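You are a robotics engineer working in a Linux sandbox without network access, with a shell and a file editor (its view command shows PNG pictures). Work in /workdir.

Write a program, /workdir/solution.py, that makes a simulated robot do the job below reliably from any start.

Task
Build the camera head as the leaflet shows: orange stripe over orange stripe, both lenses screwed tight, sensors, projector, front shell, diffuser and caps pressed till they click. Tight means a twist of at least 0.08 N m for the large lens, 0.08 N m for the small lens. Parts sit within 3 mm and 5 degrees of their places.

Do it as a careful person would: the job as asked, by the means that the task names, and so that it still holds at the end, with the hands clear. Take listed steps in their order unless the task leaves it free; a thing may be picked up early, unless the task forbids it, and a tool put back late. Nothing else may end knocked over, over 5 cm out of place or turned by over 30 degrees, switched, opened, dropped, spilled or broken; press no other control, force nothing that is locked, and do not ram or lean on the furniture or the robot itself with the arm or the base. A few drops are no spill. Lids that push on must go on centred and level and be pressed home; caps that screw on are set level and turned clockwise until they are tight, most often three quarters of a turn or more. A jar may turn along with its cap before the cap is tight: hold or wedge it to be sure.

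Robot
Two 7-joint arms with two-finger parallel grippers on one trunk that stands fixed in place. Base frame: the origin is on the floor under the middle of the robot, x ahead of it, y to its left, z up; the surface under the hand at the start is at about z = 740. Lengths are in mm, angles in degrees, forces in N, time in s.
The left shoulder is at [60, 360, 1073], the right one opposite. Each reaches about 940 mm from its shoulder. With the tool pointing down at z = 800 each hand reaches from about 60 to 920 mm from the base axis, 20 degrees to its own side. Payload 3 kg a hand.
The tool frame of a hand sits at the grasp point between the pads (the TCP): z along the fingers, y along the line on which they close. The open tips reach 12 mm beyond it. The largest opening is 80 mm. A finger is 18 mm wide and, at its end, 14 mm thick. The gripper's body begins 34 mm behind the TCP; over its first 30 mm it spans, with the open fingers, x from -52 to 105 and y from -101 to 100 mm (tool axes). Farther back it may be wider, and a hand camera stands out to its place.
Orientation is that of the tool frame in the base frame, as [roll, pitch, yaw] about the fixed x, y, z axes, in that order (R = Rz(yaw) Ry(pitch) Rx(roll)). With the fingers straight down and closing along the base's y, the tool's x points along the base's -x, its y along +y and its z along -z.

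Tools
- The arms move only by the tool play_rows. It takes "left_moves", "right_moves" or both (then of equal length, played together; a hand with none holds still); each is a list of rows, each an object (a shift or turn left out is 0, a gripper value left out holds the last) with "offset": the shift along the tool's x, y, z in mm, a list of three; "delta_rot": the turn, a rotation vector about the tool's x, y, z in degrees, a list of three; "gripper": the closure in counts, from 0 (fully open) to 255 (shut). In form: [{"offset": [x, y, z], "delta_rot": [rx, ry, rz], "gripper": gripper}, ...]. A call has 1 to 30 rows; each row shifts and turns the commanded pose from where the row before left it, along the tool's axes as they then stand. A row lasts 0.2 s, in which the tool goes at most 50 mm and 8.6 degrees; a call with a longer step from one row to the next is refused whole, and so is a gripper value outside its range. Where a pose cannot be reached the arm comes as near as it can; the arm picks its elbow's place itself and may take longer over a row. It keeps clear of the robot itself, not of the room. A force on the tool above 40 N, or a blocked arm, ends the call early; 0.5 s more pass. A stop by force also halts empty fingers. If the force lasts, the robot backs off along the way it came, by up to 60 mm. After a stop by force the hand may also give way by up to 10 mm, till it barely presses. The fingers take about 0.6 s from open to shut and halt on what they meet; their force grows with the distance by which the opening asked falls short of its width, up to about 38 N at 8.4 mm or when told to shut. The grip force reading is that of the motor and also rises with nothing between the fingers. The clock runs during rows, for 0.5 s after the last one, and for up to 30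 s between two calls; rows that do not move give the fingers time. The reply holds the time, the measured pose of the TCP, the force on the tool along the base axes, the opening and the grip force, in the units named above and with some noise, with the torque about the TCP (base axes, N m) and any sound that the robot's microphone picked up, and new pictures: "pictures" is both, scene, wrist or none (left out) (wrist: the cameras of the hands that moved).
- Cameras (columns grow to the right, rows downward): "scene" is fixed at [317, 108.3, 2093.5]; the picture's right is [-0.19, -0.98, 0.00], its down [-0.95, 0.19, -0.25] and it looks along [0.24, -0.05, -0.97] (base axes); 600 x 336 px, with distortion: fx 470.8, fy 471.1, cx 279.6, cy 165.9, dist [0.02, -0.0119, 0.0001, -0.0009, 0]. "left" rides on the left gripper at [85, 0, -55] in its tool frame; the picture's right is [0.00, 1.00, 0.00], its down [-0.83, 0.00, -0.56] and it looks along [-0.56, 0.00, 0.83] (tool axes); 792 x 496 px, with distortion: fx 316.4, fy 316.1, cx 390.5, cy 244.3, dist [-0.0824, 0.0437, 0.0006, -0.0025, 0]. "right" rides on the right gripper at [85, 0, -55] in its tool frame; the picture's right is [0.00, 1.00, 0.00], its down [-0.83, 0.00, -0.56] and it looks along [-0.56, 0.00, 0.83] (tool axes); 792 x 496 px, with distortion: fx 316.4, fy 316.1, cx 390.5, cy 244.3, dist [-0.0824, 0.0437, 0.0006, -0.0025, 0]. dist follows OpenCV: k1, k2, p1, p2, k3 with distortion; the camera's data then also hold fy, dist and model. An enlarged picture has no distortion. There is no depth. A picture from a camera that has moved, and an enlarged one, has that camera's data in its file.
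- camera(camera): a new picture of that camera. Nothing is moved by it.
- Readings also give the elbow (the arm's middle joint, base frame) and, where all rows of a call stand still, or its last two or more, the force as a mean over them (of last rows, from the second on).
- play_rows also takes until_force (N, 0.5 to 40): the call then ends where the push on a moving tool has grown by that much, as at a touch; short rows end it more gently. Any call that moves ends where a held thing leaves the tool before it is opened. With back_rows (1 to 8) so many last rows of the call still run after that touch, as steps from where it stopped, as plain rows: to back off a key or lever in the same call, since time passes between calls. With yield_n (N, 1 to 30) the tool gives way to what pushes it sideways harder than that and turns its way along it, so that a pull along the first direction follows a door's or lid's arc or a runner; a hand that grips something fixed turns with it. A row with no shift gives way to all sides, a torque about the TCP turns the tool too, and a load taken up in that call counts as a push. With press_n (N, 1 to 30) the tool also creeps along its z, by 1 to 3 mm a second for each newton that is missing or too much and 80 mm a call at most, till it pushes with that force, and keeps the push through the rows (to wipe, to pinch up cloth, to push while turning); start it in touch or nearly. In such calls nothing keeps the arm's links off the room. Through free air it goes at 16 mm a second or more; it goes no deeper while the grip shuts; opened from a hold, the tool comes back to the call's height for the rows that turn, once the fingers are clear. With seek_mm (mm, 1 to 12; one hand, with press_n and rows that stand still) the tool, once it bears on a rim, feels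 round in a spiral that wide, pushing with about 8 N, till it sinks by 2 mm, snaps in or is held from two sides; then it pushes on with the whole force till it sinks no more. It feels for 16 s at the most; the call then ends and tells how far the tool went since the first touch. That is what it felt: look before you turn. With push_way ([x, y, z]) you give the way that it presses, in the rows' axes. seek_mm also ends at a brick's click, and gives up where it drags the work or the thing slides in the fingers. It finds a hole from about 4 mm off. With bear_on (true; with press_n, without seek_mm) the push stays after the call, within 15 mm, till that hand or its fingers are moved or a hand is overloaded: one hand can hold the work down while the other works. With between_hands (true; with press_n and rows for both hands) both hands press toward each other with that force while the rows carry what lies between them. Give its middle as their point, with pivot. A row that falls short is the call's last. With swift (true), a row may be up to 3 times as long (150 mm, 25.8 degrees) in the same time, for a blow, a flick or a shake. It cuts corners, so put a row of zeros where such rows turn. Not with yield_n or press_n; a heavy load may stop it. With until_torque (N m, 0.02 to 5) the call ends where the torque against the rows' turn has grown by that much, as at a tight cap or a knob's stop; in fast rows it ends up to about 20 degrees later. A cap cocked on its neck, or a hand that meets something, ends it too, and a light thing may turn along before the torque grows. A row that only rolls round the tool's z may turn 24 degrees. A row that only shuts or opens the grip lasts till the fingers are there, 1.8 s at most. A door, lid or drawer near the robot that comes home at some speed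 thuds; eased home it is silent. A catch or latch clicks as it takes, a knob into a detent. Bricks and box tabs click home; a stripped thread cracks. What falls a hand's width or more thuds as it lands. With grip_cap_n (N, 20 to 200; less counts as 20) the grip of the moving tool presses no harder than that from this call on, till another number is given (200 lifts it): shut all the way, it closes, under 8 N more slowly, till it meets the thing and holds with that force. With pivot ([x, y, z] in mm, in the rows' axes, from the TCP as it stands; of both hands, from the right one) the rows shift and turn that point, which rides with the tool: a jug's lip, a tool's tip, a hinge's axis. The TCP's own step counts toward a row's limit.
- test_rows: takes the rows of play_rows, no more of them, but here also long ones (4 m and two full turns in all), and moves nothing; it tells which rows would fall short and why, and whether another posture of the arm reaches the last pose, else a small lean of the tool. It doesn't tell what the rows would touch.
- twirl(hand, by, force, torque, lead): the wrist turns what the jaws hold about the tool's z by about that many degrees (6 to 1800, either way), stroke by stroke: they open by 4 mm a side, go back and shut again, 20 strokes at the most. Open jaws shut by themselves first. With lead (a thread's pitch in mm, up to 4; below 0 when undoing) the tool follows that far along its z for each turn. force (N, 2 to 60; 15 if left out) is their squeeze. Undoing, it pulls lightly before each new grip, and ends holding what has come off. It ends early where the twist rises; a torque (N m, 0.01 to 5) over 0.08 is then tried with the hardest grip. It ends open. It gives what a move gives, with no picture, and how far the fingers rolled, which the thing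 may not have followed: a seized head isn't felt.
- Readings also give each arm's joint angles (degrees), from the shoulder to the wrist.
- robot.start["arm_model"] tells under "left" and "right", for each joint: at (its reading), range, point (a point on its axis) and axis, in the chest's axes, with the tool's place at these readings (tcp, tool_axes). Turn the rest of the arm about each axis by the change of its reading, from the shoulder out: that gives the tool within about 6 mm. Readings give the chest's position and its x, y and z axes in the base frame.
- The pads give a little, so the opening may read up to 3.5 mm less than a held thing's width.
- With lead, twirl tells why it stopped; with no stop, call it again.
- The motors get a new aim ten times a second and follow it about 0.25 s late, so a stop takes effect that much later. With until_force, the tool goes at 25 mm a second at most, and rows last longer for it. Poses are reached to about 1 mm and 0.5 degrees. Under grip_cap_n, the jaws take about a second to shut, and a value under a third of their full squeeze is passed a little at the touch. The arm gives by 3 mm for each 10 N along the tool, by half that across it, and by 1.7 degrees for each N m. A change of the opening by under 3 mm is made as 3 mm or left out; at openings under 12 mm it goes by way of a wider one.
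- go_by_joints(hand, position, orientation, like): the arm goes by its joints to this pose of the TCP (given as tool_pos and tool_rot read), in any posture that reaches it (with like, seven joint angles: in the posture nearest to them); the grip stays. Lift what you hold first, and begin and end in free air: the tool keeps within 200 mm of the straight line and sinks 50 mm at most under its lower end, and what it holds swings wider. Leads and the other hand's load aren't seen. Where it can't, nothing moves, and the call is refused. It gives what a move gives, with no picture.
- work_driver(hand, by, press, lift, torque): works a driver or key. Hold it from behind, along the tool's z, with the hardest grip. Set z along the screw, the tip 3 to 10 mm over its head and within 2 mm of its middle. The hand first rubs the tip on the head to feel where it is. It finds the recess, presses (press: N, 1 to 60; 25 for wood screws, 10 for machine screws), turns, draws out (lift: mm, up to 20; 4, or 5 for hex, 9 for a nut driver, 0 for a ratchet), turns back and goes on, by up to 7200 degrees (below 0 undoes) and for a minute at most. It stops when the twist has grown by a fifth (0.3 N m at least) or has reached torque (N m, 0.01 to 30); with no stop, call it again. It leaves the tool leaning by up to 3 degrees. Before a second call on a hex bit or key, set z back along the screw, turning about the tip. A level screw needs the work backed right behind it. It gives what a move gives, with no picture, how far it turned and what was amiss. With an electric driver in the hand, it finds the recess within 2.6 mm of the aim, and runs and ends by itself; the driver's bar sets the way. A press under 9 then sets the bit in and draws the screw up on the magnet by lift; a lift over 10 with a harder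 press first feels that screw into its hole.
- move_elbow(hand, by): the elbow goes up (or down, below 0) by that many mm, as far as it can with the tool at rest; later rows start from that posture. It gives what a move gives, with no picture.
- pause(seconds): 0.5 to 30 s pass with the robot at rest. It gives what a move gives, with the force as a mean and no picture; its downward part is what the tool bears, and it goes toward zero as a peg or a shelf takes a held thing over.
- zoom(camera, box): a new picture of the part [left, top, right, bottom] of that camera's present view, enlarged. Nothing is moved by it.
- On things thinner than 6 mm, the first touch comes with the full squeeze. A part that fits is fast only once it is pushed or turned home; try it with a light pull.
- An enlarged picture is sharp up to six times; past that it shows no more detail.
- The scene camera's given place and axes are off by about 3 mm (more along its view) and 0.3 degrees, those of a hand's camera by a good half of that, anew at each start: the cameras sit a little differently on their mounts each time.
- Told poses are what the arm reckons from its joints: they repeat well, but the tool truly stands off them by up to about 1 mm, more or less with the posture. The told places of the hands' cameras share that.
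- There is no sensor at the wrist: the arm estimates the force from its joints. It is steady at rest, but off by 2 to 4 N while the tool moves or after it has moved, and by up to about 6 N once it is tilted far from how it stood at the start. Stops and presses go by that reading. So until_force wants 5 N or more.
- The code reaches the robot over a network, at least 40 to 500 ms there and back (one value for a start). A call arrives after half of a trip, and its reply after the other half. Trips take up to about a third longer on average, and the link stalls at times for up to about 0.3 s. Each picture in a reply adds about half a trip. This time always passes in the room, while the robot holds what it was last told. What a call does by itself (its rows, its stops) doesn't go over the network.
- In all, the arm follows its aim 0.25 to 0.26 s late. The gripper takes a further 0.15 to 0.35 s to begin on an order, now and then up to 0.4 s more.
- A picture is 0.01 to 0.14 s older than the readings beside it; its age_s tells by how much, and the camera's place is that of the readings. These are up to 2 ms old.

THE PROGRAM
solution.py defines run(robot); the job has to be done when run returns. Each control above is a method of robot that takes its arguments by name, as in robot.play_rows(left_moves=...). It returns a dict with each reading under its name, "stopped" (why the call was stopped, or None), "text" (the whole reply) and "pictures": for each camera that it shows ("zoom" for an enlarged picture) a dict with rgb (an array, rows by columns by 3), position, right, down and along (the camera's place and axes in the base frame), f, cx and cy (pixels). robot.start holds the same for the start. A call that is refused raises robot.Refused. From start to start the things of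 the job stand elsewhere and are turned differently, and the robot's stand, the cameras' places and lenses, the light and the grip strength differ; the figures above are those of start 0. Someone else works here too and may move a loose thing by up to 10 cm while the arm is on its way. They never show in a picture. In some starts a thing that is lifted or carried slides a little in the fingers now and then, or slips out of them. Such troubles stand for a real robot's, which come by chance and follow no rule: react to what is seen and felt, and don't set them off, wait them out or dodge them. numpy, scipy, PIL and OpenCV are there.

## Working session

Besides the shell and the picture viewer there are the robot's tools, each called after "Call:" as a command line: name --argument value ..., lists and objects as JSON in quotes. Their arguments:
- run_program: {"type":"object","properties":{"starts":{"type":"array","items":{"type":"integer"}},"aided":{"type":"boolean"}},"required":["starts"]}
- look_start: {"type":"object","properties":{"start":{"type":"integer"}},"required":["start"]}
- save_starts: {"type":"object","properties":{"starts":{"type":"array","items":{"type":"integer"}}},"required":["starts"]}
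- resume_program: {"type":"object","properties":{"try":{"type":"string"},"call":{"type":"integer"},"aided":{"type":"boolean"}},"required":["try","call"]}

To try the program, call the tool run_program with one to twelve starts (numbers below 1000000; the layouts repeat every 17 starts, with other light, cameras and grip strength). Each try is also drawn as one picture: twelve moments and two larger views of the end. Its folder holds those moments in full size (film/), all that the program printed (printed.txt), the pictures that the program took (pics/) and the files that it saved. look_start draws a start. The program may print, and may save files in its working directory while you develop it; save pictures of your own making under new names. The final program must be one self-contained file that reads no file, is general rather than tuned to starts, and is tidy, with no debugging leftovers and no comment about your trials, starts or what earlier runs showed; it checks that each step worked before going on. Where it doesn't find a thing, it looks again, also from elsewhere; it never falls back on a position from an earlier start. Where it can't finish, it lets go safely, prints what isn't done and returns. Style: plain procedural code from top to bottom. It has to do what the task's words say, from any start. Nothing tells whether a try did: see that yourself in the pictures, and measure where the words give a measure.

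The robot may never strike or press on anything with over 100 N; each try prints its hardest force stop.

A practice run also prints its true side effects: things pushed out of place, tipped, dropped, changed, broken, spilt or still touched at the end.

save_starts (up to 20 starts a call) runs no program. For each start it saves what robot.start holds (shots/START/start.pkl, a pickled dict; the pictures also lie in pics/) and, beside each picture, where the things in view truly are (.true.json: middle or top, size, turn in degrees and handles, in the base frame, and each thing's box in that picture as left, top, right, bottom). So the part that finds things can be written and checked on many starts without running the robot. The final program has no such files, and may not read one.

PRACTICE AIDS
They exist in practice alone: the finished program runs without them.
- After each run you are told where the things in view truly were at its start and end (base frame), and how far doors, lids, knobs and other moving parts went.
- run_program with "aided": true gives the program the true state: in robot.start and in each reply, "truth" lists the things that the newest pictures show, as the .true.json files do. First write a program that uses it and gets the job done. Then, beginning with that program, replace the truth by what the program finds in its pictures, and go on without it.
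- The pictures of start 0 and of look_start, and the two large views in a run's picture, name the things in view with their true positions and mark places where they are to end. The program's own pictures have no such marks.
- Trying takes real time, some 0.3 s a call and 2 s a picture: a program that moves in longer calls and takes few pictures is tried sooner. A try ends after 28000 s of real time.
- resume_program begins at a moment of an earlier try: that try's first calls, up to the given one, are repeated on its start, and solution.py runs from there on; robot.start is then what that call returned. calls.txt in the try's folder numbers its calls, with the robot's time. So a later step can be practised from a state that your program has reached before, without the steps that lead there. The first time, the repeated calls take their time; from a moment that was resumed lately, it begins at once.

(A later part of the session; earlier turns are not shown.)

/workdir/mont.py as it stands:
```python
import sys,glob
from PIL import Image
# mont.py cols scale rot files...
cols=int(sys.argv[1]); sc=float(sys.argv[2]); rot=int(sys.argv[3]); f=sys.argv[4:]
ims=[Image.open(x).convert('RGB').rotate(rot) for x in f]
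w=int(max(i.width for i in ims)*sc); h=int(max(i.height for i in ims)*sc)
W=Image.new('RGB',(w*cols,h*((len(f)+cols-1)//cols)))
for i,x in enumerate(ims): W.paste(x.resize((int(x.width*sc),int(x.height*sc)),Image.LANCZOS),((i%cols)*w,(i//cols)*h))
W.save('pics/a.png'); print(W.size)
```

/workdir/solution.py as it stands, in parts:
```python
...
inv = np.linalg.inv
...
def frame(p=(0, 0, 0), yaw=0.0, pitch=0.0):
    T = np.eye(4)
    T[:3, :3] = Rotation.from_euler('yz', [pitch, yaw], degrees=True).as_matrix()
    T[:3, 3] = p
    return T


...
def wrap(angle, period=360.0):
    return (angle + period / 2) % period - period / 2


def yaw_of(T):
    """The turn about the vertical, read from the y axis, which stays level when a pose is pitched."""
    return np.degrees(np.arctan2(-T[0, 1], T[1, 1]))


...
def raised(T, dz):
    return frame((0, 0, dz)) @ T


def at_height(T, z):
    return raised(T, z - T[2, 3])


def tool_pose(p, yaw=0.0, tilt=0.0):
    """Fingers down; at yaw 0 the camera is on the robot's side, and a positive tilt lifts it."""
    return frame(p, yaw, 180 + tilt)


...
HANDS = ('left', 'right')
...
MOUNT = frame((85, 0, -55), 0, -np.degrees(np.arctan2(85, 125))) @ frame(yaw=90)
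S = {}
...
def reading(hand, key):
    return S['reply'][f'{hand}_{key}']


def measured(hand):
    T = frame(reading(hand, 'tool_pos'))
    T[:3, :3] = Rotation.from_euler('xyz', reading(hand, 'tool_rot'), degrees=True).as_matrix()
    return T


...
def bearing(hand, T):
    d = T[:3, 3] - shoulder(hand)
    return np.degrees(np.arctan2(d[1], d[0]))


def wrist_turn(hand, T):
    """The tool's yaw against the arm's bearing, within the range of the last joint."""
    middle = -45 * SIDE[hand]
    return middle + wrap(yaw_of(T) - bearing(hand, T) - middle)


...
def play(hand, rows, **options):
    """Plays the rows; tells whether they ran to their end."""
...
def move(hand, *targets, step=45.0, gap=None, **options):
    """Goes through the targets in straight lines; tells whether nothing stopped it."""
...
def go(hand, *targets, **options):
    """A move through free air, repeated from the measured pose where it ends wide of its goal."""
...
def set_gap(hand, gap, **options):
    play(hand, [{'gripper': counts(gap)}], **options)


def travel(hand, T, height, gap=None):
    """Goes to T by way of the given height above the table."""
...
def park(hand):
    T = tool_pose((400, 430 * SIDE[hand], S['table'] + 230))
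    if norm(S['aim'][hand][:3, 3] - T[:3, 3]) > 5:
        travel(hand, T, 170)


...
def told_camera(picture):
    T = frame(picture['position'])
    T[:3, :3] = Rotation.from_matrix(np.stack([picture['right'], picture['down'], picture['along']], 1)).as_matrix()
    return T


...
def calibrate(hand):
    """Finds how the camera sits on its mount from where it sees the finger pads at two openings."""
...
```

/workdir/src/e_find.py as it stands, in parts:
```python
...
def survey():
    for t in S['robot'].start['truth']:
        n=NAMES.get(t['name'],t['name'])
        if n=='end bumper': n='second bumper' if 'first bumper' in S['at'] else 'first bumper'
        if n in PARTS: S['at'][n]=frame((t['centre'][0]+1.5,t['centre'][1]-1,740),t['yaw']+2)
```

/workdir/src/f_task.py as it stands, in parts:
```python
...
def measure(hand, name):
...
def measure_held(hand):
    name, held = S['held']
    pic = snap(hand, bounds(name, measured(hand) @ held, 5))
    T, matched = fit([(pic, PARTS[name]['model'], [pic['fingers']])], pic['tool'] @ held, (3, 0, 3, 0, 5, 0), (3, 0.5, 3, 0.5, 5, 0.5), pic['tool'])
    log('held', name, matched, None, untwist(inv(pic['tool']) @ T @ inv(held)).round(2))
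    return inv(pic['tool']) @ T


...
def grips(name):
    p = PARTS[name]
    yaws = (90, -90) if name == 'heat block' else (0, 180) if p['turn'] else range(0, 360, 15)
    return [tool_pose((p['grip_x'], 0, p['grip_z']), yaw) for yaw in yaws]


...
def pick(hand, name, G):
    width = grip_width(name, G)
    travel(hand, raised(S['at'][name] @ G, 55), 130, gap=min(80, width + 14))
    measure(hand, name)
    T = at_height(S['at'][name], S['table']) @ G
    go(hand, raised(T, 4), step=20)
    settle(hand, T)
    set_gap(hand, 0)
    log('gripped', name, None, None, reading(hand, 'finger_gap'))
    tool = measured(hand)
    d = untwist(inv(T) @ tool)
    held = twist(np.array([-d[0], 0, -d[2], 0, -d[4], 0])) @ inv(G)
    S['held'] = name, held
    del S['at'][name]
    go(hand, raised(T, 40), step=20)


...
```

View /workdir/pics/a.png

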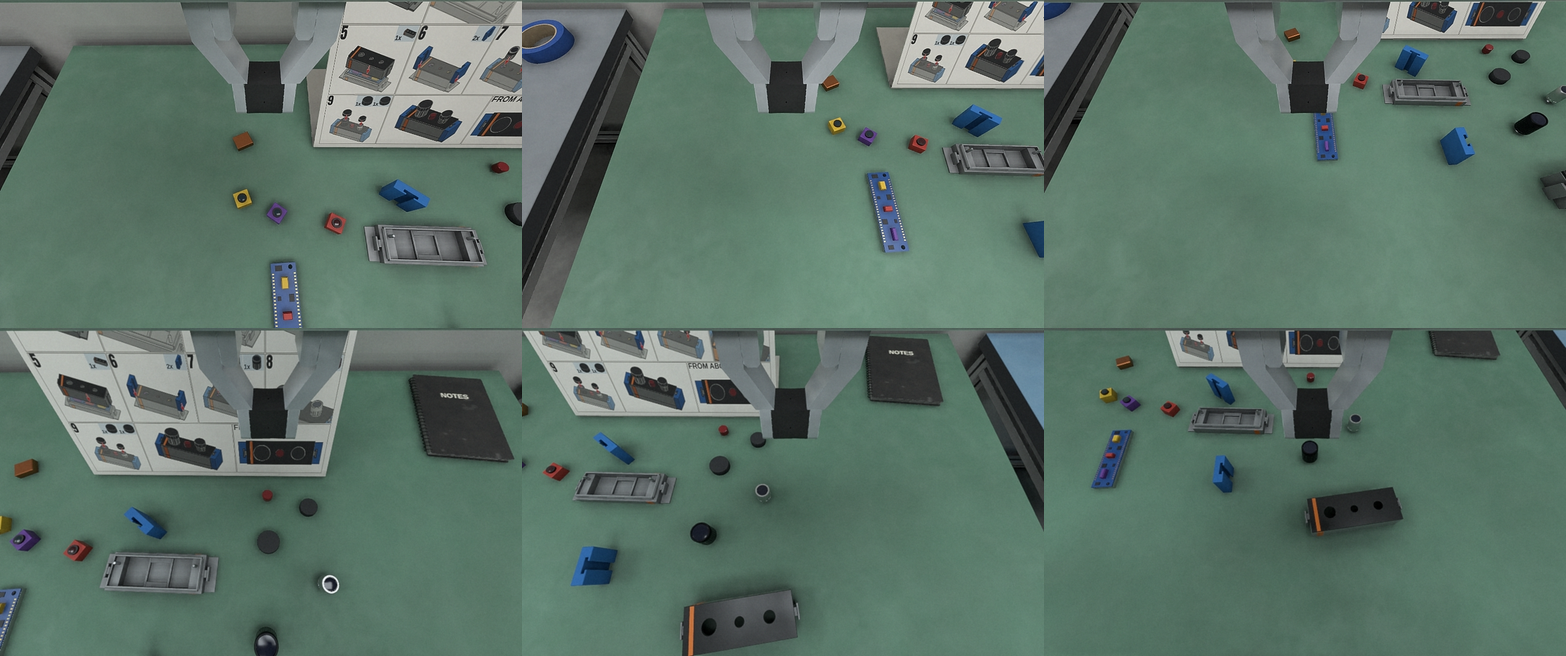

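Call:
run_program --starts '[4,5,6,7,9,10,11,12,13,14,15,16]' --aided true

```text
start 4: the program ran to its end; ended at 18 s after 14 calls; force stops 0; side effects: none; picture: runs/012_start4/film.png
truly, at the start (base frame, mm): camera back shell middle [616.0, -166.0, 753.0], turned -98.0 degrees; copper heat block middle [534.0, -159.0, 746.0], turned -109.0 degrees; circuit board middle [504.0, 164.0, 747.0], turned -171.0 degrees; end bumper middle [769.0, -200.0, 762.0], turned -60.0 degrees; end bumper middle [650.0, 290.0, 762.0], turned -120.0 degrees; depth sensor middle [792.0, 58.0, 749.0], turned -83.0 degrees; dot projector middle [848.0, 95.0, 749.0], turned 141.0 degrees; colour sensor middle [838.0, 193.0, 749.0], turned -109.0 degrees; camera front shell middle [567.0, -442.0, 758.0], turned -89.0 degrees; large lens middle [705.0, -212.0, 758.0], turned -103.0 degrees; large lens cap middle [767.0, -292.0, 746.0], turned -89.0 degrees; small lens middle [544.0, -305.0, 755.0], turned -108.0 degrees; small lens cap middle [626.0, -314.0, 746.0], turned -64.0 degrees; projector diffuser middle [682.0, -279.0, 747.0], turned -5.0 degrees
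truly, at the end (base frame, mm): camera back shell middle [616.0, -166.0, 753.0], turned -98.0 degrees; copper heat block middle [534.0, -159.0, 746.0], turned -109.0 degrees; circuit board middle [504.0, 164.0, 747.0], turned -171.0 degrees; end bumper middle [769.0, -200.0, 762.0], turned -60.0 degrees; end bumper middle [650.0, 290.0, 762.0], turned -120.0 degrees; depth sensor middle [792.0, 58.0, 749.0], turned -83.0 degrees; dot projector middle [848.0, 95.0, 749.0], turned 141.0 degrees; colour sensor middle [838.0, 193.0, 749.0], turned -109.0 degrees; camera front shell middle [567.0, -442.0, 758.0], turned -89.0 degrees; large lens middle [705.0, -212.0, 758.0], turned -103.0 degrees; large lens cap middle [767.0, -292.0, 746.0], turned -89.0 degrees; small lens middle [544.0, -305.0, 755.0], turned -108.0 degrees; small lens cap middle [626.0, -314.0, 746.0], turned -64.0 degrees; projector diffuser middle [682.0, -279.0, 747.0], turned -5.0 degrees

start 5: the program ran to its end; ended at 16 s after 14 calls; force stops 0; side effects: none; picture: runs/012_start5/film.png
truly, at the start (base frame, mm): camera back shell middle [635.0, -113.0, 753.0], turned -102.0 degrees; copper heat block middle [696.0, 13.0, 746.0], turned 97.0 degrees; circuit board middle [377.0, 101.0, 747.0], turned -82.0 degrees; end bumper middle [634.0, 123.0, 762.0], turned 90.0 degrees; end bumper middle [529.0, -110.0, 762.0], turned -41.0 degrees; depth sensor middle [618.0, 57.0, 749.0], turned 62.0 degrees; dot projector middle [620.0, 183.0, 749.0], turned -108.0 degrees; colour sensor middle [754.0, 255.0, 749.0], turned -54.0 degrees; camera front shell middle [509.0, -267.0, 758.0], turned -78.0 degrees; large lens middle [649.0, -246.0, 758.0], turned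 -99.0 degrees; large lens cap middle [718.0, -254.0, 746.0], turned 70.0 degrees; small lens middle [639.0, -328.0, 752.0], turned -9.0 degrees; small lens cap middle [703.0, -309.0, 746.0], turned -92.0 degrees; projector diffuser middle [681.0, -388.0, 747.0], turned -119.0 degrees
truly, at the end (base frame, mm): camera back shell middle [635.0, -113.0, 753.0], turned -102.0 degrees; copper heat block middle [696.0, 13.0, 746.0], turned 97.0 degrees; circuit board middle [377.0, 101.0, 747.0], turned -82.0 degrees; end bumper middle [634.0, 123.0, 762.0], turned 90.0 degrees; end bumper middle [529.0, -110.0, 762.0], turned -41.0 degrees; depth sensor middle [618.0, 57.0, 749.0], turned 62.0 degrees; dot projector middle [620.0, 183.0, 749.0], turned -108.0 degrees; colour sensor middle [754.0, 255.0, 749.0], turned -54.0 degrees; camera front shell middle [509.0, -267.0, 758.0], turned -78.0 degrees; large lens middle [649.0, -246.0, 758.0], turned -99.0 degrees; large lens cap middle [718.0, -254.0, 746.0], turned 70.0 degrees; small lens middle [639.0, -328.0, 752.0], turned -9.0 degrees; small lens cap middle [703.0, -309.0, 746.0], turned -92.0 degrees; projector diffuser middle [681.0, -388.0, 747.0], turned -119.0 degrees

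start 6: the program ran to its end; ended at 18 s after 14 calls; force stops 0; side effects: none; picture: runs/012_start6/film.png
truly, at the start (base frame, mm): camera back shell middle [680.0, -83.0, 753.0], turned -93.0 degrees; copper heat block middle [718.0, 94.0, 746.0], turned 114.0 degrees; circuit board middle [521.0, 11.0, 747.0], turned -29.0 degrees; end bumper middle [600.0, 201.0, 762.0], turned -166.0 degrees; end bumper middle [668.0, 244.0, 762.0], turned 131.0 degrees; depth sensor middle [754.0, -29.0, 749.0], turned -65.0 degrees; dot projector middle [769.0, 197.0, 749.0], turned -51.0 degrees; colour sensor middle [743.0, 249.0, 749.0], turned 6.0 degrees; camera front shell middle [603.0, -297.0, 758.0], turned -119.0 degrees; large lens middle [806.0, -106.0, 758.0], turned -66.0 degrees; large lens cap middle [802.0, -222.0, 746.0], turned 103.0 degrees; small lens middle [740.0, -225.0, 755.0], turned -82.0 degrees; small lens cap middle [769.0, -292.0, 746.0], turned -89.0 degrees; projector diffuser middle [704.0, -317.0, 747.0], turned -78.0 degrees; leaflet middle [974.0, 20.0, 873.0], turned -96.0 degrees
truly, at the end (base frame, mm): camera back shell middle [680.0, -83.0, 753.0], turned -93.0 degrees; copper heat block middle [718.0, 94.0, 746.0], turned 114.0 degrees; circuit board middle [521.0, 11.0, 747.0], turned -29.0 degrees; end bumper middle [600.0, 201.0, 762.0], turned -166.0 degrees; end bumper middle [668.0, 244.0, 762.0], turned 131.0 degrees; depth sensor middle [754.0, -29.0, 749.0], turned -65.0 degrees; dot projector middle [769.0, 197.0, 749.0], turned -51.0 degrees; colour sensor middle [743.0, 249.0, 749.0], turned 6.0 degrees; camera front shell middle [603.0, -297.0, 758.0], turned -119.0 degrees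; large lens middle [806.0, -106.0, 758.0], turned -66.0 degrees; large lens cap middle [802.0, -222.0, 746.0], turned 103.0 degrees; small lens middle [740.0, -225.0, 755.0], turned -82.0 degrees; small lens cap middle [769.0, -292.0, 746.0], turned -89.0 degrees; projector diffuser middle [704.0, -317.0, 747.0], turned -78.0 degrees

start 7: the program ran to its end; ended at 22 s after 14 calls; force stops 0; side effects: none; picture: runs/012_start7/film.png
truly, at the start (base frame, mm): camera back shell middle [609.0, -130.0, 753.0], turned -66.0 degrees; copper heat block middle [666.0, 56.0, 746.0], turned -99.0 degrees; circuit board middle [453.0, 214.0, 747.0], turned 29.0 degrees; end bumper middle [668.0, 177.0, 762.0], turned 4.0 degrees; end bumper middle [606.0, 325.0, 762.0], turned -108.0 degrees; depth sensor middle [763.0, -57.0, 749.0], turned -11.0 degrees; dot projector middle [860.0, 82.0, 749.0], turned 48.0 degrees; colour sensor middle [821.0, 235.0, 749.0], turned -81.0 degrees; camera front shell middle [575.0, -341.0, 758.0], turned -98.0 degrees; large lens middle [731.0, -199.0, 758.0], turned -53.0 degrees; large lens cap middle [777.0, -116.0, 746.0], turned -80.0 degrees; small lens middle [678.0, -301.0, 755.0], turned -74.0 degrees; small lens cap middle [749.0, -259.0, 746.0], turned -120.0 degrees; projector diffuser middle [743.0, -406.0, 747.0], turned -17.0 degrees
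truly, at the end (base frame, mm): camera back shell middle [609.0, -130.0, 753.0], turned -66.0 degrees; copper heat block middle [666.0, 56.0, 746.0], turned -99.0 degrees; circuit board middle [453.0, 214.0, 747.0], turned 29.0 degrees; end bumper middle [668.0, 177.0, 762.0], turned 4.0 degrees; end bumper middle [606.0, 325.0, 762.0], turned -108.0 degrees; depth sensor middle [763.0, -57.0, 749.0], turned -11.0 degrees; dot projector middle [860.0, 82.0, 749.0], turned 48.0 degrees; colour sensor middle [821.0, 235.0, 749.0], turned -81.0 degrees; camera front shell middle [575.0, -341.0, 758.0], turned -98.0 degrees; large lens middle [731.0, -199.0, 758.0], turned -53.0 degrees; large lens cap middle [777.0, -116.0, 746.0], turned -80.0 degrees; small lens middle [678.0, -301.0, 755.0], turned -74.0 degrees; small lens cap middle [749.0, -259.0, 746.0], turned -120.0 degrees; projector diffuser middle [743.0, -406.0, 747.0], turned -17.0 degrees

start 9: the program ran to its end; ended at 16 s after 14 calls; force stops 0; side effects: none; picture: runs/012_start9/film.png
truly, at the start (base frame, mm): camera back shell middle [619.0, -57.0, 753.0], turned 83.0 degrees; copper heat block middle [698.0, 52.0, 746.0], turned -152.0 degrees; circuit board middle [643.0, 417.0, 747.0], turned 12.0 degrees; end bumper middle [757.0, 352.0, 762.0], turned -118.0 degrees; end bumper middle [591.0, 65.0, 762.0], turned -81.0 degrees; depth sensor middle [703.0, 115.0, 749.0], turned 129.0 degrees; dot projector middle [843.0, 236.0, 749.0], turned -44.0 degrees; colour sensor middle [893.0, 366.0, 749.0], turned -62.0 degrees; camera front shell middle [490.0, -180.0, 758.0], turned -108.0 degrees; large lens middle [733.0, -39.0, 758.0], turned -74.0 degrees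; large lens cap middle [747.0, -113.0, 746.0], turned 39.0 degrees; small lens middle [649.0, -216.0, 752.0], turned 139.0 degrees; small lens cap middle [819.0, -131.0, 746.0], turned -63.0 degrees; projector diffuser middle [623.0, -263.0, 747.0], turned -127.0 degrees
truly, at the end (base frame, mm): camera back shell middle [619.0, -57.0, 753.0], turned 83.0 degrees; copper heat block middle [698.0, 52.0, 746.0], turned -152.0 degrees; circuit board middle [643.0, 417.0, 747.0], turned 12.0 degrees; end bumper middle [757.0, 352.0, 762.0], turned -118.0 degrees; end bumper middle [591.0, 65.0, 762.0], turned -81.0 degrees; depth sensor middle [703.0, 115.0, 749.0], turned 129.0 degrees; dot projector middle [843.0, 236.0, 749.0], turned -44.0 degrees; colour sensor middle [893.0, 366.0, 749.0], turned -62.0 degrees; camera front shell middle [490.0, -180.0, 758.0], turned -108.0 degrees; large lens middle [733.0, -39.0, 758.0], turned -74.0 degrees; large lens cap middle [747.0, -113.0, 746.0], turned 39.0 degrees; small lens middle [649.0, -216.0, 752.0], turned 139.0 degrees; small lens cap middle [819.0, -131.0, 746.0], turned -63.0 degrees; projector diffuser middle [623.0, -263.0, 747.0], turned -127.0 degrees

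start 10: the program ran to its end; ended at 17 s after 14 calls; force stops 0; side effects: none; picture: runs/012_start10/film.png
truly, at the start (base frame, mm): camera back shell middle [662.0, 61.0, 753.0], turned -96.0 degrees; copper heat block middle [659.0, 473.0, 746.0], turned 110.0 degrees; circuit board middle [477.0, 219.0, 747.0], turned -28.0 degrees; end bumper middle [577.0, 142.0, 762.0], turned 32.0 degrees; end bumper middle [426.0, 124.0, 762.0], turned -128.0 degrees; depth sensor middle [738.0, 113.0, 749.0], turned -164.0 degrees; dot projector middle [756.0, 224.0, 749.0], turned 56.0 degrees; colour sensor middle [752.0, 368.0, 749.0], turned -69.0 degrees; camera front shell middle [502.0, -102.0, 758.0], turned -58.0 degrees; large lens middle [598.0, -115.0, 758.0], turned -83.0 degrees; large lens cap middle [750.0, 15.0, 746.0], turned -53.0 degrees; small lens middle [625.0, -63.0, 752.0], turned 7.0 degrees; small lens cap middle [773.0, -205.0, 746.0], turned -53.0 degrees; projector diffuser middle [596.0, -240.0, 747.0], turned 164.0 degrees; leaflet middle [927.0, -35.0, 873.0], turned -87.0 degrees
truly, at the end (base frame, mm): camera back shell middle [662.0, 61.0, 753.0], turned -96.0 degrees; copper heat block middle [659.0, 473.0, 746.0], turned 110.0 degrees; circuit board middle [477.0, 219.0, 747.0], turned -28.0 degrees; end bumper middle [577.0, 142.0, 762.0], turned 32.0 degrees; end bumper middle [426.0, 124.0, 762.0], turned -128.0 degrees; depth sensor middle [738.0, 113.0, 749.0], turned -164.0 degrees; dot projector middle [756.0, 224.0, 749.0], turned 56.0 degrees; colour sensor middle [752.0, 368.0, 749.0], turned -69.0 degrees; camera front shell middle [502.0, -102.0, 758.0], turned -58.0 degrees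; large lens middle [598.0, -115.0, 758.0], turned -83.0 degrees; large lens cap middle [750.0, 15.0, 746.0], turned -53.0 degrees; small lens middle [625.0, -63.0, 752.0], turned 7.0 degrees; small lens cap middle [773.0, -205.0, 746.0], turned -53.0 degrees; projector diffuser middle [596.0, -240.0, 747.0], turned 164.0 degrees

start 11: the program ran to its end; ended at 19 s after 14 calls; force stops 0; side effects: none; picture: runs/012_start11/film.png
truly, at the start (base frame, mm): camera back shell middle [662.0, -123.0, 753.0], turned -94.0 degrees; copper heat block middle [482.0, -176.0, 746.0], turned 3.0 degrees; circuit board middle [787.0, -120.0, 747.0], turned 115.0 degrees; end bumper middle [569.0, 140.0, 762.0], turned -152.0 degrees; end bumper middle [482.0, -108.0, 762.0], turned 30.0 degrees; depth sensor middle [734.0, 109.0, 749.0], turned -23.0 degrees; dot projector middle [820.0, 165.0, 749.0], turned -85.0 degrees; colour sensor middle [720.0, 251.0, 749.0], turned -138.0 degrees; camera front shell middle [492.0, -331.0, 758.0], turned -114.0 degrees; large lens middle [730.0, -235.0, 758.0], turned -178.0 degrees; large lens cap middle [806.0, -226.0, 746.0], turned -73.0 degrees; small lens middle [583.0, -266.0, 755.0], turned -91.0 degrees; small lens cap middle [819.0, -316.0, 746.0], turned -121.0 degrees; projector diffuser middle [800.0, -393.0, 747.0], turned -56.0 degrees
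truly, at the end (base frame, mm): camera back shell middle [662.0, -123.0, 753.0], turned -94.0 degrees; copper heat block middle [482.0, -176.0, 746.0], turned 3.0 degrees; circuit board middle [787.0, -120.0, 747.0], turned 115.0 degrees; end bumper middle [569.0, 140.0, 762.0], turned -152.0 degrees; end bumper middle [482.0, -108.0, 762.0], turned 30.0 degrees; depth sensor middle [734.0, 109.0, 749.0], turned -23.0 degrees; dot projector middle [820.0, 165.0, 749.0], turned -85.0 degrees; colour sensor middle [720.0, 251.0, 749.0], turned -138.0 degrees; camera front shell middle [492.0, -331.0, 758.0], turned -114.0 degrees; large lens middle [730.0, -235.0, 758.0], turned -178.0 degrees; large lens cap middle [806.0, -226.0, 746.0], turned -73.0 degrees; small lens middle [583.0, -266.0, 755.0], turned -91.0 degrees; small lens cap middle [819.0, -316.0, 746.0], turned -121.0 degrees; projector diffuser middle [800.0, -393.0, 747.0], turned -56.0 degrees

start 12: the program ran to its end; ended at 18 s after 14 calls; force stops 0; side effects: none; picture: runs/012_start12/film.png
truly, at the start (base frame, mm): camera back shell middle [665.0, -155.0, 753.0], turned -106.0 degrees; copper heat block middle [553.0, 101.0, 746.0], turned -7.0 degrees; circuit board middle [461.0, 185.0, 747.0], turned 119.0 degrees; end bumper middle [544.0, -94.0, 762.0], turned 8.0 degrees; end bumper middle [470.0, -77.0, 762.0], turned 28.0 degrees; depth sensor middle [742.0, -23.0, 749.0], turned -1.0 degrees; dot projector middle [615.0, 88.0, 749.0], turned 158.0 degrees; colour sensor middle [756.0, 196.0, 749.0], turned -21.0 degrees; camera front shell middle [598.0, -448.0, 758.0], turned -92.0 degrees; large lens middle [546.0, -273.0, 758.0], turned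 35.0 degrees; large lens cap middle [666.0, -290.0, 746.0], turned 23.0 degrees; small lens middle [564.0, -339.0, 755.0], turned -79.0 degrees; small lens cap middle [715.0, -378.0, 746.0], turned 114.0 degrees; projector diffuser middle [656.0, -360.0, 747.0], turned -66.0 degrees; leaflet middle [911.0, -239.0, 873.0], turned -101.0 degrees
truly, at the end (base frame, mm): camera back shell middle [665.0, -155.0, 753.0], turned -106.0 degrees; copper heat block middle [553.0, 101.0, 746.0], turned -7.0 degrees; circuit board middle [461.0, 185.0, 747.0], turned 119.0 degrees; end bumper middle [544.0, -94.0, 762.0], turned 8.0 degrees; end bumper middle [470.0, -77.0, 762.0], turned 28.0 degrees; depth sensor middle [742.0, -23.0, 749.0], turned -1.0 degrees; dot projector middle [615.0, 88.0, 749.0], turned 158.0 degrees; colour sensor middle [756.0, 196.0, 749.0], turned -21.0 degrees; camera front shell middle [598.0, -448.0, 758.0], turned -92.0 degrees; large lens middle [546.0, -273.0, 758.0], turned 35.0 degrees; large lens cap middle [666.0, -290.0, 746.0], turned 23.0 degrees; small lens middle [564.0, -339.0, 755.0], turned -79.0 degrees; small lens cap middle [715.0, -378.0, 746.0], turned 114.0 degrees; projector diffuser middle [656.0, -360.0, 747.0], turned -66.0 degrees

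start 13: the program ran to its end; ended at 15 s after 14 calls; force stops 0; side effects: none; picture: runs/012_start13/film.png
truly, at the start (base frame, mm): camera back shell middle [588.0, -137.0, 753.0], turned -123.0 degrees; copper heat block middle [468.0, -113.0, 746.0], turned 167.0 degrees; circuit board middle [659.0, 97.0, 747.0], turned -54.0 degrees; end bumper middle [618.0, 214.0, 762.0], turned 136.0 degrees; end bumper middle [519.0, 161.0, 762.0], turned 44.0 degrees; depth sensor middle [751.0, -52.0, 749.0], turned 88.0 degrees; dot projector middle [688.0, -7.0, 749.0], turned 4.0 degrees; colour sensor middle [833.0, 102.0, 749.0], turned -47.0 degrees; camera front shell middle [488.0, -342.0, 758.0], turned -91.0 degrees; large lens middle [716.0, -250.0, 758.0], turned -91.0 degrees; large lens cap middle [684.0, -306.0, 746.0], turned -97.0 degrees; small lens middle [625.0, -360.0, 755.0], turned -79.0 degrees; small lens cap middle [754.0, -360.0, 746.0], turned -104.0 degrees; projector diffuser middle [583.0, -342.0, 747.0], turned -82.0 degrees
truly, at the end (base frame, mm): camera back shell middle [588.0, -137.0, 753.0], turned -123.0 degrees; copper heat block middle [468.0, -113.0, 746.0], turned 167.0 degrees; circuit board middle [659.0, 97.0, 747.0], turned -54.0 degrees; end bumper middle [618.0, 214.0, 762.0], turned 136.0 degrees; end bumper middle [519.0, 161.0, 762.0], turned 44.0 degrees; depth sensor middle [751.0, -52.0, 749.0], turned 88.0 degrees; dot projector middle [688.0, -7.0, 749.0], turned 4.0 degrees; colour sensor middle [833.0, 102.0, 749.0], turned -47.0 degrees; camera front shell middle [488.0, -342.0, 758.0], turned -91.0 degrees; large lens middle [716.0, -250.0, 758.0], turned -91.0 degrees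; large lens cap middle [684.0, -306.0, 746.0], turned -97.0 degrees; small lens middle [625.0, -360.0, 755.0], turned -79.0 degrees; small lens cap middle [754.0, -360.0, 746.0], turned -104.0 degrees; projector diffuser middle [583.0, -342.0, 747.0], turned -82.0 degrees

start 14: the program ran to its end; ended at 20 s after 15 calls; force stops 0; side effects: none; picture: runs/012_start14/film.png
truly, at the start (base frame, mm): camera back shell middle [655.0, -22.0, 753.0], turned 84.0 degrees; copper heat block middle [616.0, 119.0, 746.0], turned 60.0 degrees; circuit board middle [520.0, -196.0, 747.0], turned 108.0 degrees; end bumper middle [691.0, -210.0, 762.0], turned -166.0 degrees; end bumper middle [495.0, 24.0, 762.0], turned -146.0 degrees; depth sensor middle [760.0, 38.0, 749.0], turned -65.0 degrees; dot projector middle [683.0, 110.0, 749.0], turned -101.0 degrees; colour sensor middle [614.0, 201.0, 749.0], turned 79.0 degrees; camera front shell middle [507.0, -375.0, 758.0], turned -121.0 degrees; large lens middle [600.0, -191.0, 758.0], turned -112.0 degrees; large lens cap middle [752.0, -217.0, 746.0], turned -69.0 degrees; small lens middle [620.0, -262.0, 755.0], turned -58.0 degrees; small lens cap middle [783.0, -349.0, 746.0], turned -73.0 degrees; projector diffuser middle [599.0, -384.0, 747.0], turned 54.0 degrees; leaflet middle [926.0, -44.0, 873.0], turned -96.0 degrees
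truly, at the end (base frame, mm): camera back shell middle [655.0, -22.0, 753.0], turned 84.0 degrees; copper heat block middle [616.0, 119.0, 746.0], turned 60.0 degrees; circuit board middle [520.0, -196.0, 747.0], turned 108.0 degrees; end bumper middle [691.0, -210.0, 762.0], turned -166.0 degrees; end bumper middle [495.0, 24.0, 762.0], turned -146.0 degrees; depth sensor middle [760.0, 38.0, 749.0], turned -65.0 degrees; dot projector middle [683.0, 110.0, 749.0], turned -101.0 degrees; colour sensor middle [614.0, 201.0, 749.0], turned 79.0 degrees; camera front shell middle [507.0, -375.0, 758.0], turned -121.0 degrees; large lens middle [600.0, -191.0, 758.0], turned -112.0 degrees; large lens cap middle [752.0, -217.0, 746.0], turned -69.0 degrees; small lens middle [620.0, -262.0, 755.0], turned -58.0 degrees; small lens cap middle [783.0, -349.0, 746.0], turned -73.0 degrees; projector diffuser middle [599.0, -384.0, 747.0], turned 54.0 degrees

start 15: the program ran to its end; ended at 17 s after 14 calls; force stops 0; side effects: none; picture: runs/012_start15/film.png
truly, at the start (base frame, mm): camera back shell middle [593.0, -28.0, 753.0], turned -86.0 degrees; copper heat block middle [422.0, 153.0, 746.0], turned -37.0 degrees; circuit board middle [597.0, 364.0, 747.0], turned 3.0 degrees; end bumper middle [595.0, 132.0, 762.0], turned 133.0 degrees; end bumper middle [730.0, 4.0, 762.0], turned -156.0 degrees; depth sensor middle [695.0, 88.0, 749.0], turned -61.0 degrees; dot projector middle [621.0, 206.0, 749.0], turned -22.0 degrees; colour sensor middle [725.0, 148.0, 749.0], turned -65.0 degrees; camera front shell middle [540.0, -258.0, 758.0], turned -85.0 degrees; large lens middle [749.0, -100.0, 758.0], turned -53.0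 degrees; large lens cap middle [663.0, -161.0, 746.0], turned -29.0 degrees; small lens middle [690.0, -289.0, 755.0], turned -101.0 degrees; small lens cap middle [777.0, -198.0, 746.0], turned 30.0 degrees; projector diffuser middle [643.0, -286.0, 747.0], turned -108.0 degrees
truly, at the end (base frame, mm): camera back shell middle [593.0, -28.0, 753.0], turned -86.0 degrees; copper heat block middle [422.0, 153.0, 746.0], turned -37.0 degrees; circuit board middle [597.0, 364.0, 747.0], turned 3.0 degrees; end bumper middle [595.0, 132.0, 762.0], turned 133.0 degrees; end bumper middle [730.0, 4.0, 762.0], turned -156.0 degrees; depth sensor middle [695.0, 88.0, 749.0], turned -61.0 degrees; dot projector middle [621.0, 206.0, 749.0], turned -22.0 degrees; colour sensor middle [725.0, 148.0, 749.0], turned -65.0 degrees; camera front shell middle [540.0, -258.0, 758.0], turned -85.0 degrees; large lens middle [749.0, -100.0, 758.0], turned -53.0 degrees; large lens cap middle [663.0, -161.0, 746.0], turned -29.0 degrees; small lens middle [690.0, -289.0, 755.0], turned -101.0 degrees; small lens cap middle [777.0, -198.0, 746.0], turned 30.0 degrees; projector diffuser middle [643.0, -286.0, 747.0], turned -108.0 degrees

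start 16: the program ran to its end; ended at 18 s after 15 calls; force stops 0; side effects: none; picture: runs/012_start16/film.png
truly, at the start (base frame, mm): camera back shell middle [686.0, -34.0, 753.0], turned -179.0 degrees; copper heat block middle [602.0, 314.0, 746.0], turned -161.0 degrees; circuit board middle [584.0, 122.0, 747.0], turned -23.0 degrees; end bumper middle [664.0, 238.0, 762.0], turned -114.0 degrees; end bumper middle [661.0, 309.0, 762.0], turned 167.0 degrees; depth sensor middle [779.0, 116.0, 749.0], turned -62.0 degrees; dot projector middle [831.0, 145.0, 749.0], turned -109.0 degrees; colour sensor middle [749.0, 365.0, 749.0], turned -98.0 degrees; camera front shell middle [492.0, -162.0, 758.0], turned -123.0 degrees; large lens middle [658.0, -104.0, 758.0], turned -93.0 degrees; large lens cap middle [765.0, -152.0, 746.0], turned -13.0 degrees; small lens middle [665.0, -245.0, 755.0], turned -53.0 degrees; small lens cap middle [763.0, -252.0, 746.0], turned -80.0 degrees; projector diffuser middle [688.0, -341.0, 747.0], turned -75.0 degrees
truly, at the end (base frame, mm): camera back shell middle [686.0, -34.0, 753.0], turned -179.0 degrees; copper heat block middle [602.0, 314.0, 746.0], turned -161.0 degrees; circuit board middle [584.0, 122.0, 747.0], turned -23.0 degrees; end bumper middle [664.0, 238.0, 762.0], turned -114.0 degrees; end bumper middle [661.0, 309.0, 762.0], turned 167.0 degrees; depth sensor middle [779.0, 116.0, 749.0], turned -62.0 degrees; dot projector middle [831.0, 145.0, 749.0], turned -109.0 degrees; colour sensor middle [749.0, 365.0, 749.0], turned -98.0 degrees; camera front shell middle [492.0, -162.0, 758.0], turned -123.0 degrees; large lens middle [658.0, -104.0, 758.0],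 turned -93.0 degrees; large lens cap middle [765.0, -152.0, 746.0], turned -13.0 degrees; small lens middle [665.0, -245.0, 755.0], turned -53.0 degrees; small lens cap middle [763.0, -252.0, 746.0], turned -80.0 degrees; projector diffuser middle [688.0, -341.0, 747.0], turned -75.0 degrees
```

```bash
cd /workdir; python3 mont.py 4 0.5 180 $(for d in runs/01[12]_start*; do ls $d/pics/*_zoom.png | sed -n 4p; done)
```

```text
(1584, 996)
```

View /workdir/pics/a.png

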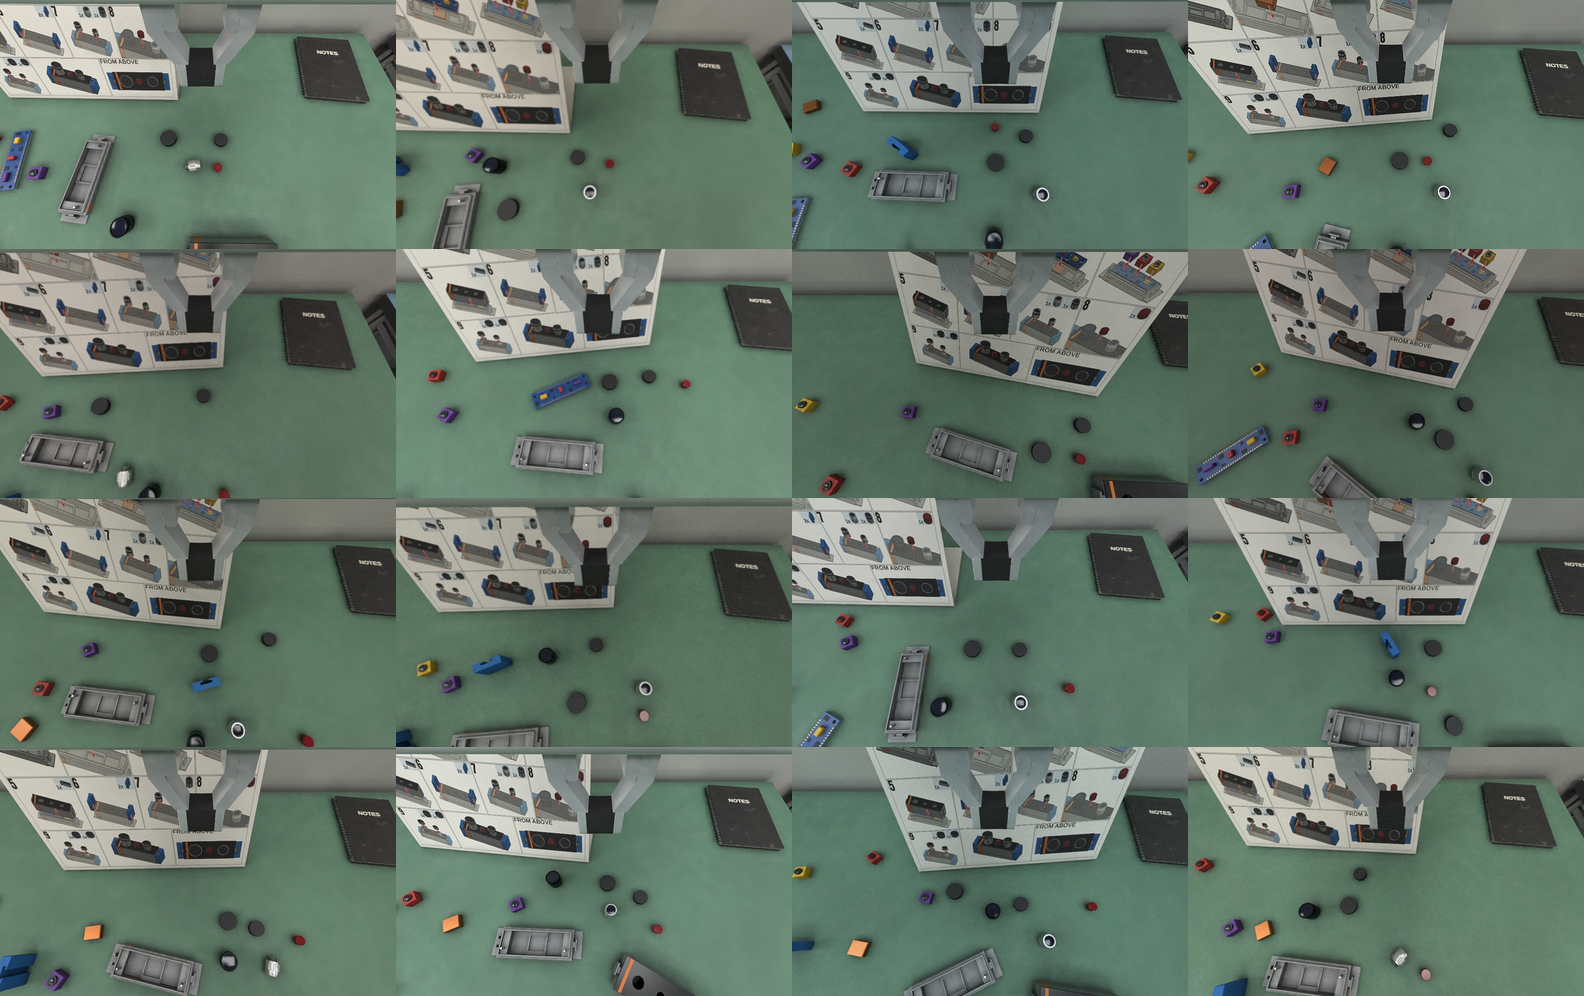

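```bash
cd /workdir; cat > x_settle.py <<'EOF'
def run(robot):
    S.update(robot=robot, reply=robot.start, at={}, held=None, table=740.0)
    S['aim'] = {hand: measured(hand) for hand in HANDS}
    hand = 'left'
    def e(T):
        M = measured(hand); B = frame(yaw=bearing(hand, T))[:3, :3]
        return str(np.r_[(M[:3, 3] - T[:3, 3]) @ B, np.degrees(Rotation.from_matrix(M[:3, :3] @ T[:3, :3].T).as_rotvec()) @ B].round(1).tolist())
    for P in ((600, 0, 840), (720, -60, 840)):
        T = tool_pose(P, 30)
        B = frame(yaw=bearing(hand, T))[:3, :3]
        move(hand, T); print('first', e(T))
        play(hand, [{}] * 5); print(' wait', e(T))
        for off in ((0, 1.5, 5), (0, 0, 10), (4, 4, 10), (-4, -4, 10)):
            for k in range(3):
                move(hand, frame(B @ off) @ T, T, step=4); print(off, e(T))
        for d in ((.4, 0, 0), (.8, 0, 0), (0, .4, 0), (0, .8, 0)):
            move(hand, frame(B @ (4, 4, 10)) @ frame(B @ d) @ T, frame(B @ d) @ T, step=4); print('cmd', d, e(T))
        for k in range(1, 6):
            move(hand, raised(T, -3 * k), step=1.2, until_force=7); print('down', k, e(raised(T, -3 * k)))
        T = raised(T, -15)
        for k in range(1, 7):
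            move(hand, frame(B @ (-.3 * k, -.3 * k, 0)) @ T); print('creep', round(-.3 * k, 1), e(T))
EOF
cat src/[a-d]_*.py x_settle.py > solution.py
```

```text
(no output)
```

Call:
run_program --starts '[8]' --aided true

```text
start 8: the program ran to its end; ended at 82 s after 58 calls; force stops 0; side effects: none; picture: runs/013_start8/film.png
truly, at the start (base frame, mm): camera back shell middle [596.0, 39.0, 753.0], turned 40.0 degrees; copper heat block middle [382.0, 126.0, 746.0], turned -35.0 degrees; circuit board middle [576.0, 203.0, 747.0], turned 41.0 degrees; end bumper middle [750.0, -97.0, 762.0], turned -63.0 degrees; end bumper middle [608.0, 312.0, 762.0], turned -77.0 degrees; depth sensor middle [750.0, 54.0, 749.0], turned -116.0 degrees; dot projector middle [692.0, 193.0, 749.0], turned -56.0 degrees; colour sensor middle [729.0, 320.0, 749.0], turned -105.0 degrees; camera front shell middle [475.0, -236.0, 758.0], turned -71.0 degrees; large lens middle [587.0, -89.0, 758.0], turned -100.0 degrees; large lens cap middle [694.0, -162.0, 746.0], turned -90.0 degrees; small lens middle [645.0, -169.0, 755.0], turned -99.0 degrees; small lens cap middle [714.0, -215.0, 746.0], turned -158.0 degrees; projector diffuser middle [565.0, -261.0, 747.0], turned -119.0 degrees
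truly, at the end (base frame, mm): camera back shell middle [596.0, 39.0, 753.0], turned 40.0 degrees; copper heat block middle [382.0, 126.0, 746.0], turned -35.0 degrees; circuit board middle [576.0, 203.0, 747.0], turned 41.0 degrees; end bumper middle [750.0, -97.0, 762.0], turned -63.0 degrees; end bumper middle [608.0, 312.0, 762.0], turned -77.0 degrees; depth sensor middle [750.0, 54.0, 749.0], turned -116.0 degrees; dot projector middle [692.0, 193.0, 749.0], turned -56.0 degrees; colour sensor middle [729.0, 320.0, 749.0], turned -105.0 degrees; camera front shell middle [475.0, -236.0, 758.0], turned -71.0 degrees; large lens middle [587.0, -89.0, 758.0], turned -100.0 degrees; large lens cap middle [694.0, -162.0, 746.0], turned -90.0 degrees; small lens middle [645.0, -169.0, 755.0], turned -99.0 degrees; small lens cap middle [714.0, -215.0, 746.0], turned -158.0 degrees; projector diffuser middle [565.0, -261.0, 747.0], turned -119.0 degrees; leaflet middle [914.0, -14.0, 873.0], turned -96.0 degrees
, 0.0, 0.1]
(0, 1.5, 5) [-0.1, -0.1, 0.0, -0.1, 0.0, 0.1]
(0, 1.5, 5) [0.1, 0.1, 0.4, -0.1, 0.0, 0.1]
(0, 1.5, 5) [0.0, 0.1, 0.2, -0.1, 0.0, 0.1]
(0, 0, 10) [0.1, 0.2, 0.3, -0.1, 0.0, 0.1]
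(0, 0, 10) [0.1, 0.3, -0.1, -0.1, 0.0, 0.1]
(0, 0, 10) [0.1, 0.3, 0.1, -0.1, 0.0, 0.1]
(4, 4, 10) [-0.3, -0.2, 0.1, -0.1, 0.0, 0.1]
(4, 4, 10) [0.2, -0.2, 0.1, -0.1, 0.0, 0.1]
(4, 4, 10) [0.0, 0.0, -0.2, -0.1, 0.0, 0.1]
(-4, -4, 10) [0.1, 0.3, 0.2, -0.0, 0.1, 0.1]
(-4, -4, 10) [0.4, 0.4, -0.2, -0.0, 0.1, 0.1]
(-4, -4, 10) [0.4, 0.1, 0.1, -0.0, 0.1, 0.1]
cmd (0.4, 0, 0) [0.0, 0.0, -0.2, -0.1, 0.0, 0.1]
cmd (0.8, 0, 0) [0.8, -0.8, -0.1, -0.0, 0.1, -0.0]
cmd (0, 0.4, 0) [0.2, -0.2, 0.1, -0.1, 0.0, 0.1]
cmd (0, 0.8, 0) [-0.1, 0.4, 0.2, -0.1, 0.0, 0.1]
down 1 [-0.4, -0.5, -0.2, -0.1, 0.0, 0.1]
down 2 [-0.1, -0.8, 0.2, -0.1, 0.0, 0.1]
down 3 [-0.1, -0.6, 0.6, -0.1, 0.0, 0.1]
down 4 [-0.1, -0.7, -0.2, -0.1, 0.0, 0.1]
down 5 [0.1, -0.7, 0.3, -0.1, 0.0, 0.1]
creep -0.3 [-0.1, -0.6, 0.4, -0.1, 0.0, 0.1]
creep -0.6 [-0.9, -0.7, 0.3, -0.0, 0.1, 0.1]
creep -0.9 [-0.7, -0.7, 0.3, -0.1, 0.0, 0.1]
creep -1.2 [-1.5, -1.9, 0.2, -0.1, 0.0, 0.1]
creep -1.5 [-1.5, -1.9, 0.2, -0.1, 0.0, 0.1]
creep -1.8 [-1.5, -1.9, 0.2, -0.1, 0.0, 0.1]
first [-0.0, 0.4, 0.0, -0.1, 0.3, 0.1]
 wait [-0.0, 0.2, 0.0, -0.1, 0.0, 0.1]
(0, 1.5, 5) [0.3, 0.2, 0.4, -0.1, 0.0, 0.1]
(0, 1.5, 5) [0.3, 0.2, 0.5, -0.0, 0.1, 0.1]
(0, 1.5, 5) [0.0, 0.0, 0.7, -0.1, 0.0, 0.1]
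(0, 0, 10) [0.3, 0.1, -0.5, -0.0, 0.1, 0.1]
(0, 0, 10) [0.5, 0.4, 0.3, -0.1, 0.0, 0.1]
(0, 0, 10) [0.1, 0.3, -0.6, -0.0, 0.1, 0.1]
(4, 4, 10) [0.2, -0.3, 0.4, -0.1, 0.0, 0.1]
(4, 4, 10) [-0.4, -0.1, 0.3, -0.1, 0.0, 0.1]
(4, 4, 10) [0.3, -0.1, 0.4, -0.1, 0.0, 0.1]
(-4, -4, 10) [0.2, 0.0, 0.3, -0.1, 0.0, 0.1]
(-4, -4, 10) [0.0, -0.2, 0.3, -0.1, 0.0, 0.1]
(-4, -4, 10) [0.2, -0.3, 0.2, -0.1, 0.0, 0.1]
cmd (0.4, 0, 0) [0.4, 0.1, 0.4, -0.1, 0.0, 0.1]
cmd (0.8, 0, 0) [0.8, 0.2, 0.7, -0.1, 0.0, 0.1]
cmd (0, 0.4, 0) [-0.0, 0.2, 0.5, -0.1, 0.0, 0.1]
cmd (0, 0.8, 0) [-0.5, 0.9, 0.3, -0.0, 0.1, 0.1]
down 1 [-0.0, -0.1, 0.1, -0.1, 0.0, 0.1]
down 2 [-0.0, -0.1, -0.4, -0.1, 0.0, 0.1]
down 3 [-0.1, -0.1, 0.5, -0.1, 0.0, 0.1]
down 4 [0.2, 0.0, 0.4, -0.1, 0.0, 0.1]
down 5 [0.3, -0.1, 0.7, -0.1, 0.0, 0.1]
creep -0.3 [0.3, -0.1, 0.9, -0.1, 0.0, 0.1]
creep -0.6 [-0.2, -0.0, 0.4, -0.1, 0.0, 0.1]
creep -0.9 [-0.6, -0.3, -0.1, -0.1, 0.0, 0.1]
creep -1.2 [-1.3, -1.4, -0.1, -0.1, 0.0, 0.1]
creep -1.5 [-1.3, -1.4, -0.1, -0.1, 0.0, 0.1]
creep -1.8 [-1.3, -1.4, -0.1, -0.1, 0.0, 0.1]
```

```bash
cd /workdir; sed -n '1,/^def insert/p' src/f_task.py | sed '$d' | sed 's/    settle(hand, T)/    go(hand, T, step=10)/' > x_common.py; sed -n '/^def log/,$p' src/f_task.py >> x_common.py; cat > x_fit.py <<'EOF'
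def info(hand, tag, T):
    r = S['reply']
    print(f"{r['clock']:.1f}", tag, ((measured(hand)[:3, 3] - T[:3, 3]) @ T[:3, :3] * (1, 1, -1)).round(1).tolist(), r[hand + '_force'], r[hand + '_moment'], [l[:150] for l in r['text'].split('\n') if not l.startswith(('left', 'right', 'clock', 'chest'))])
def run(robot):
    S.update(robot=robot, reply=robot.start, at={}, fitted=['back shell'], held=None, table=740.0)
    S['aim'] = {hand: measured(hand) for hand in HANDS}
    S['mount'] = {hand: MOUNT for hand in HANDS}
    S['told mount'] = {hand: inv(measured(hand)) @ told_camera(robot.start['pictures'][hand]) for hand in HANDS}
    hand = 'right'
    park('left'); park(hand); calibrate(hand); survey()
    for name, x, z in (('diffuser', 0, 32), ('small lens', 38, 30)):
        G = min(grips(name), key=lambda G: abs(wrap(yaw_of(S['at'][name] @ G))))
        pick(hand, name, G)
        F = lambda: S['at']['front shell']
        yaw = 0 if abs(wrap(yaw_of(F()) - 70)) < 90 else 180
        goal = lambda: F() @ frame((x, 0, z), yaw - yaw_of(G)) @ inv(S['held'][1])
        travel(hand, raised(goal(), 40), 130)
        measure(hand, 'front shell')
        S['held'] = name, measure_held(hand)
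        if name == 'diffuser':
            for off in ((0, 0), (.8, 0), (-.8, 0), (0, .8), (0, -.8), (1.6, 0), (-1.6, 0), (0, 0)):
                go(hand, raised(goal(), 12), step=20); measure(hand, 'front shell')
                T = goal(); U = T @ frame((*off, 0))
                go(hand, raised(U, 7))
                move(hand, raised(U, -1), step=1.2, until_force=6); info(hand, off, T)
                S['aim'][hand] = at_height(U, measured(hand)[2, 3])
            go(hand, raised(goal(), 12), step=20); measure(hand, 'front shell')
            T = goal(); U = T @ frame((1.8, 1, 0))
            go(hand, raised(U, 7)); move(hand, raised(U, -1), step=1.2, until_force=6); info(hand, 'touch', T)
            play(hand, [{}] * 5, press_n=12, seek_mm=4); info(hand, 'seek', T)
            for f in (15, 20, 25, 30):
                play(hand, [{}] * 5, press_n=f); info(hand, f, T)
        else:
            T = goal()
            go(hand, raised(T, 9), step=20); move(hand, raised(T, -1), step=1.2, until_force=6); info(hand, 'touch', T)
            total = 0
            w = reading(hand, 'finger_gap')
            for k in range(8):
                S['aim'][hand] = measured(hand)
                room = wrist_turn(hand, measured(hand)) - (45 - 140)
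                n = int(room // 20)
                done = play(hand, [{'delta_rot': [0, 0, 20 if total < 900 else 10]}] * (n if total < 900 else 2 * n), press_n=6, until_torque=0.06)
                total += room - (wrist_turn(hand, measured(hand)) - (45 - 140))
                info(hand, f'stroke {total:.0f}', T)
                if not done: break
                set_gap(hand, w + 8)
                play(hand, [{'delta_rot': [0, 0, -23.5]}] * 11); info(hand, 'back', T)
                set_gap(hand, 0)
            for tq in (0.1, 0.15, 0.2, 0.3, 0.45, 0.7):
                S['reply'] = robot.twirl(hand=hand, by=180, torque=tq, lead=1.0, force=25); info(hand, f'twirl {tq}', T)
        S['aim'][hand] = measured(hand)
        set_gap(hand, reading(hand, 'finger_gap') + 10); S['held'] = None
        go(hand, raised(measured(hand), 50)); measure(hand, 'front shell')
EOF
cat src/[a-e]_*.py x_common.py x_fit.py > solution.py
```

```text
(no output)
```

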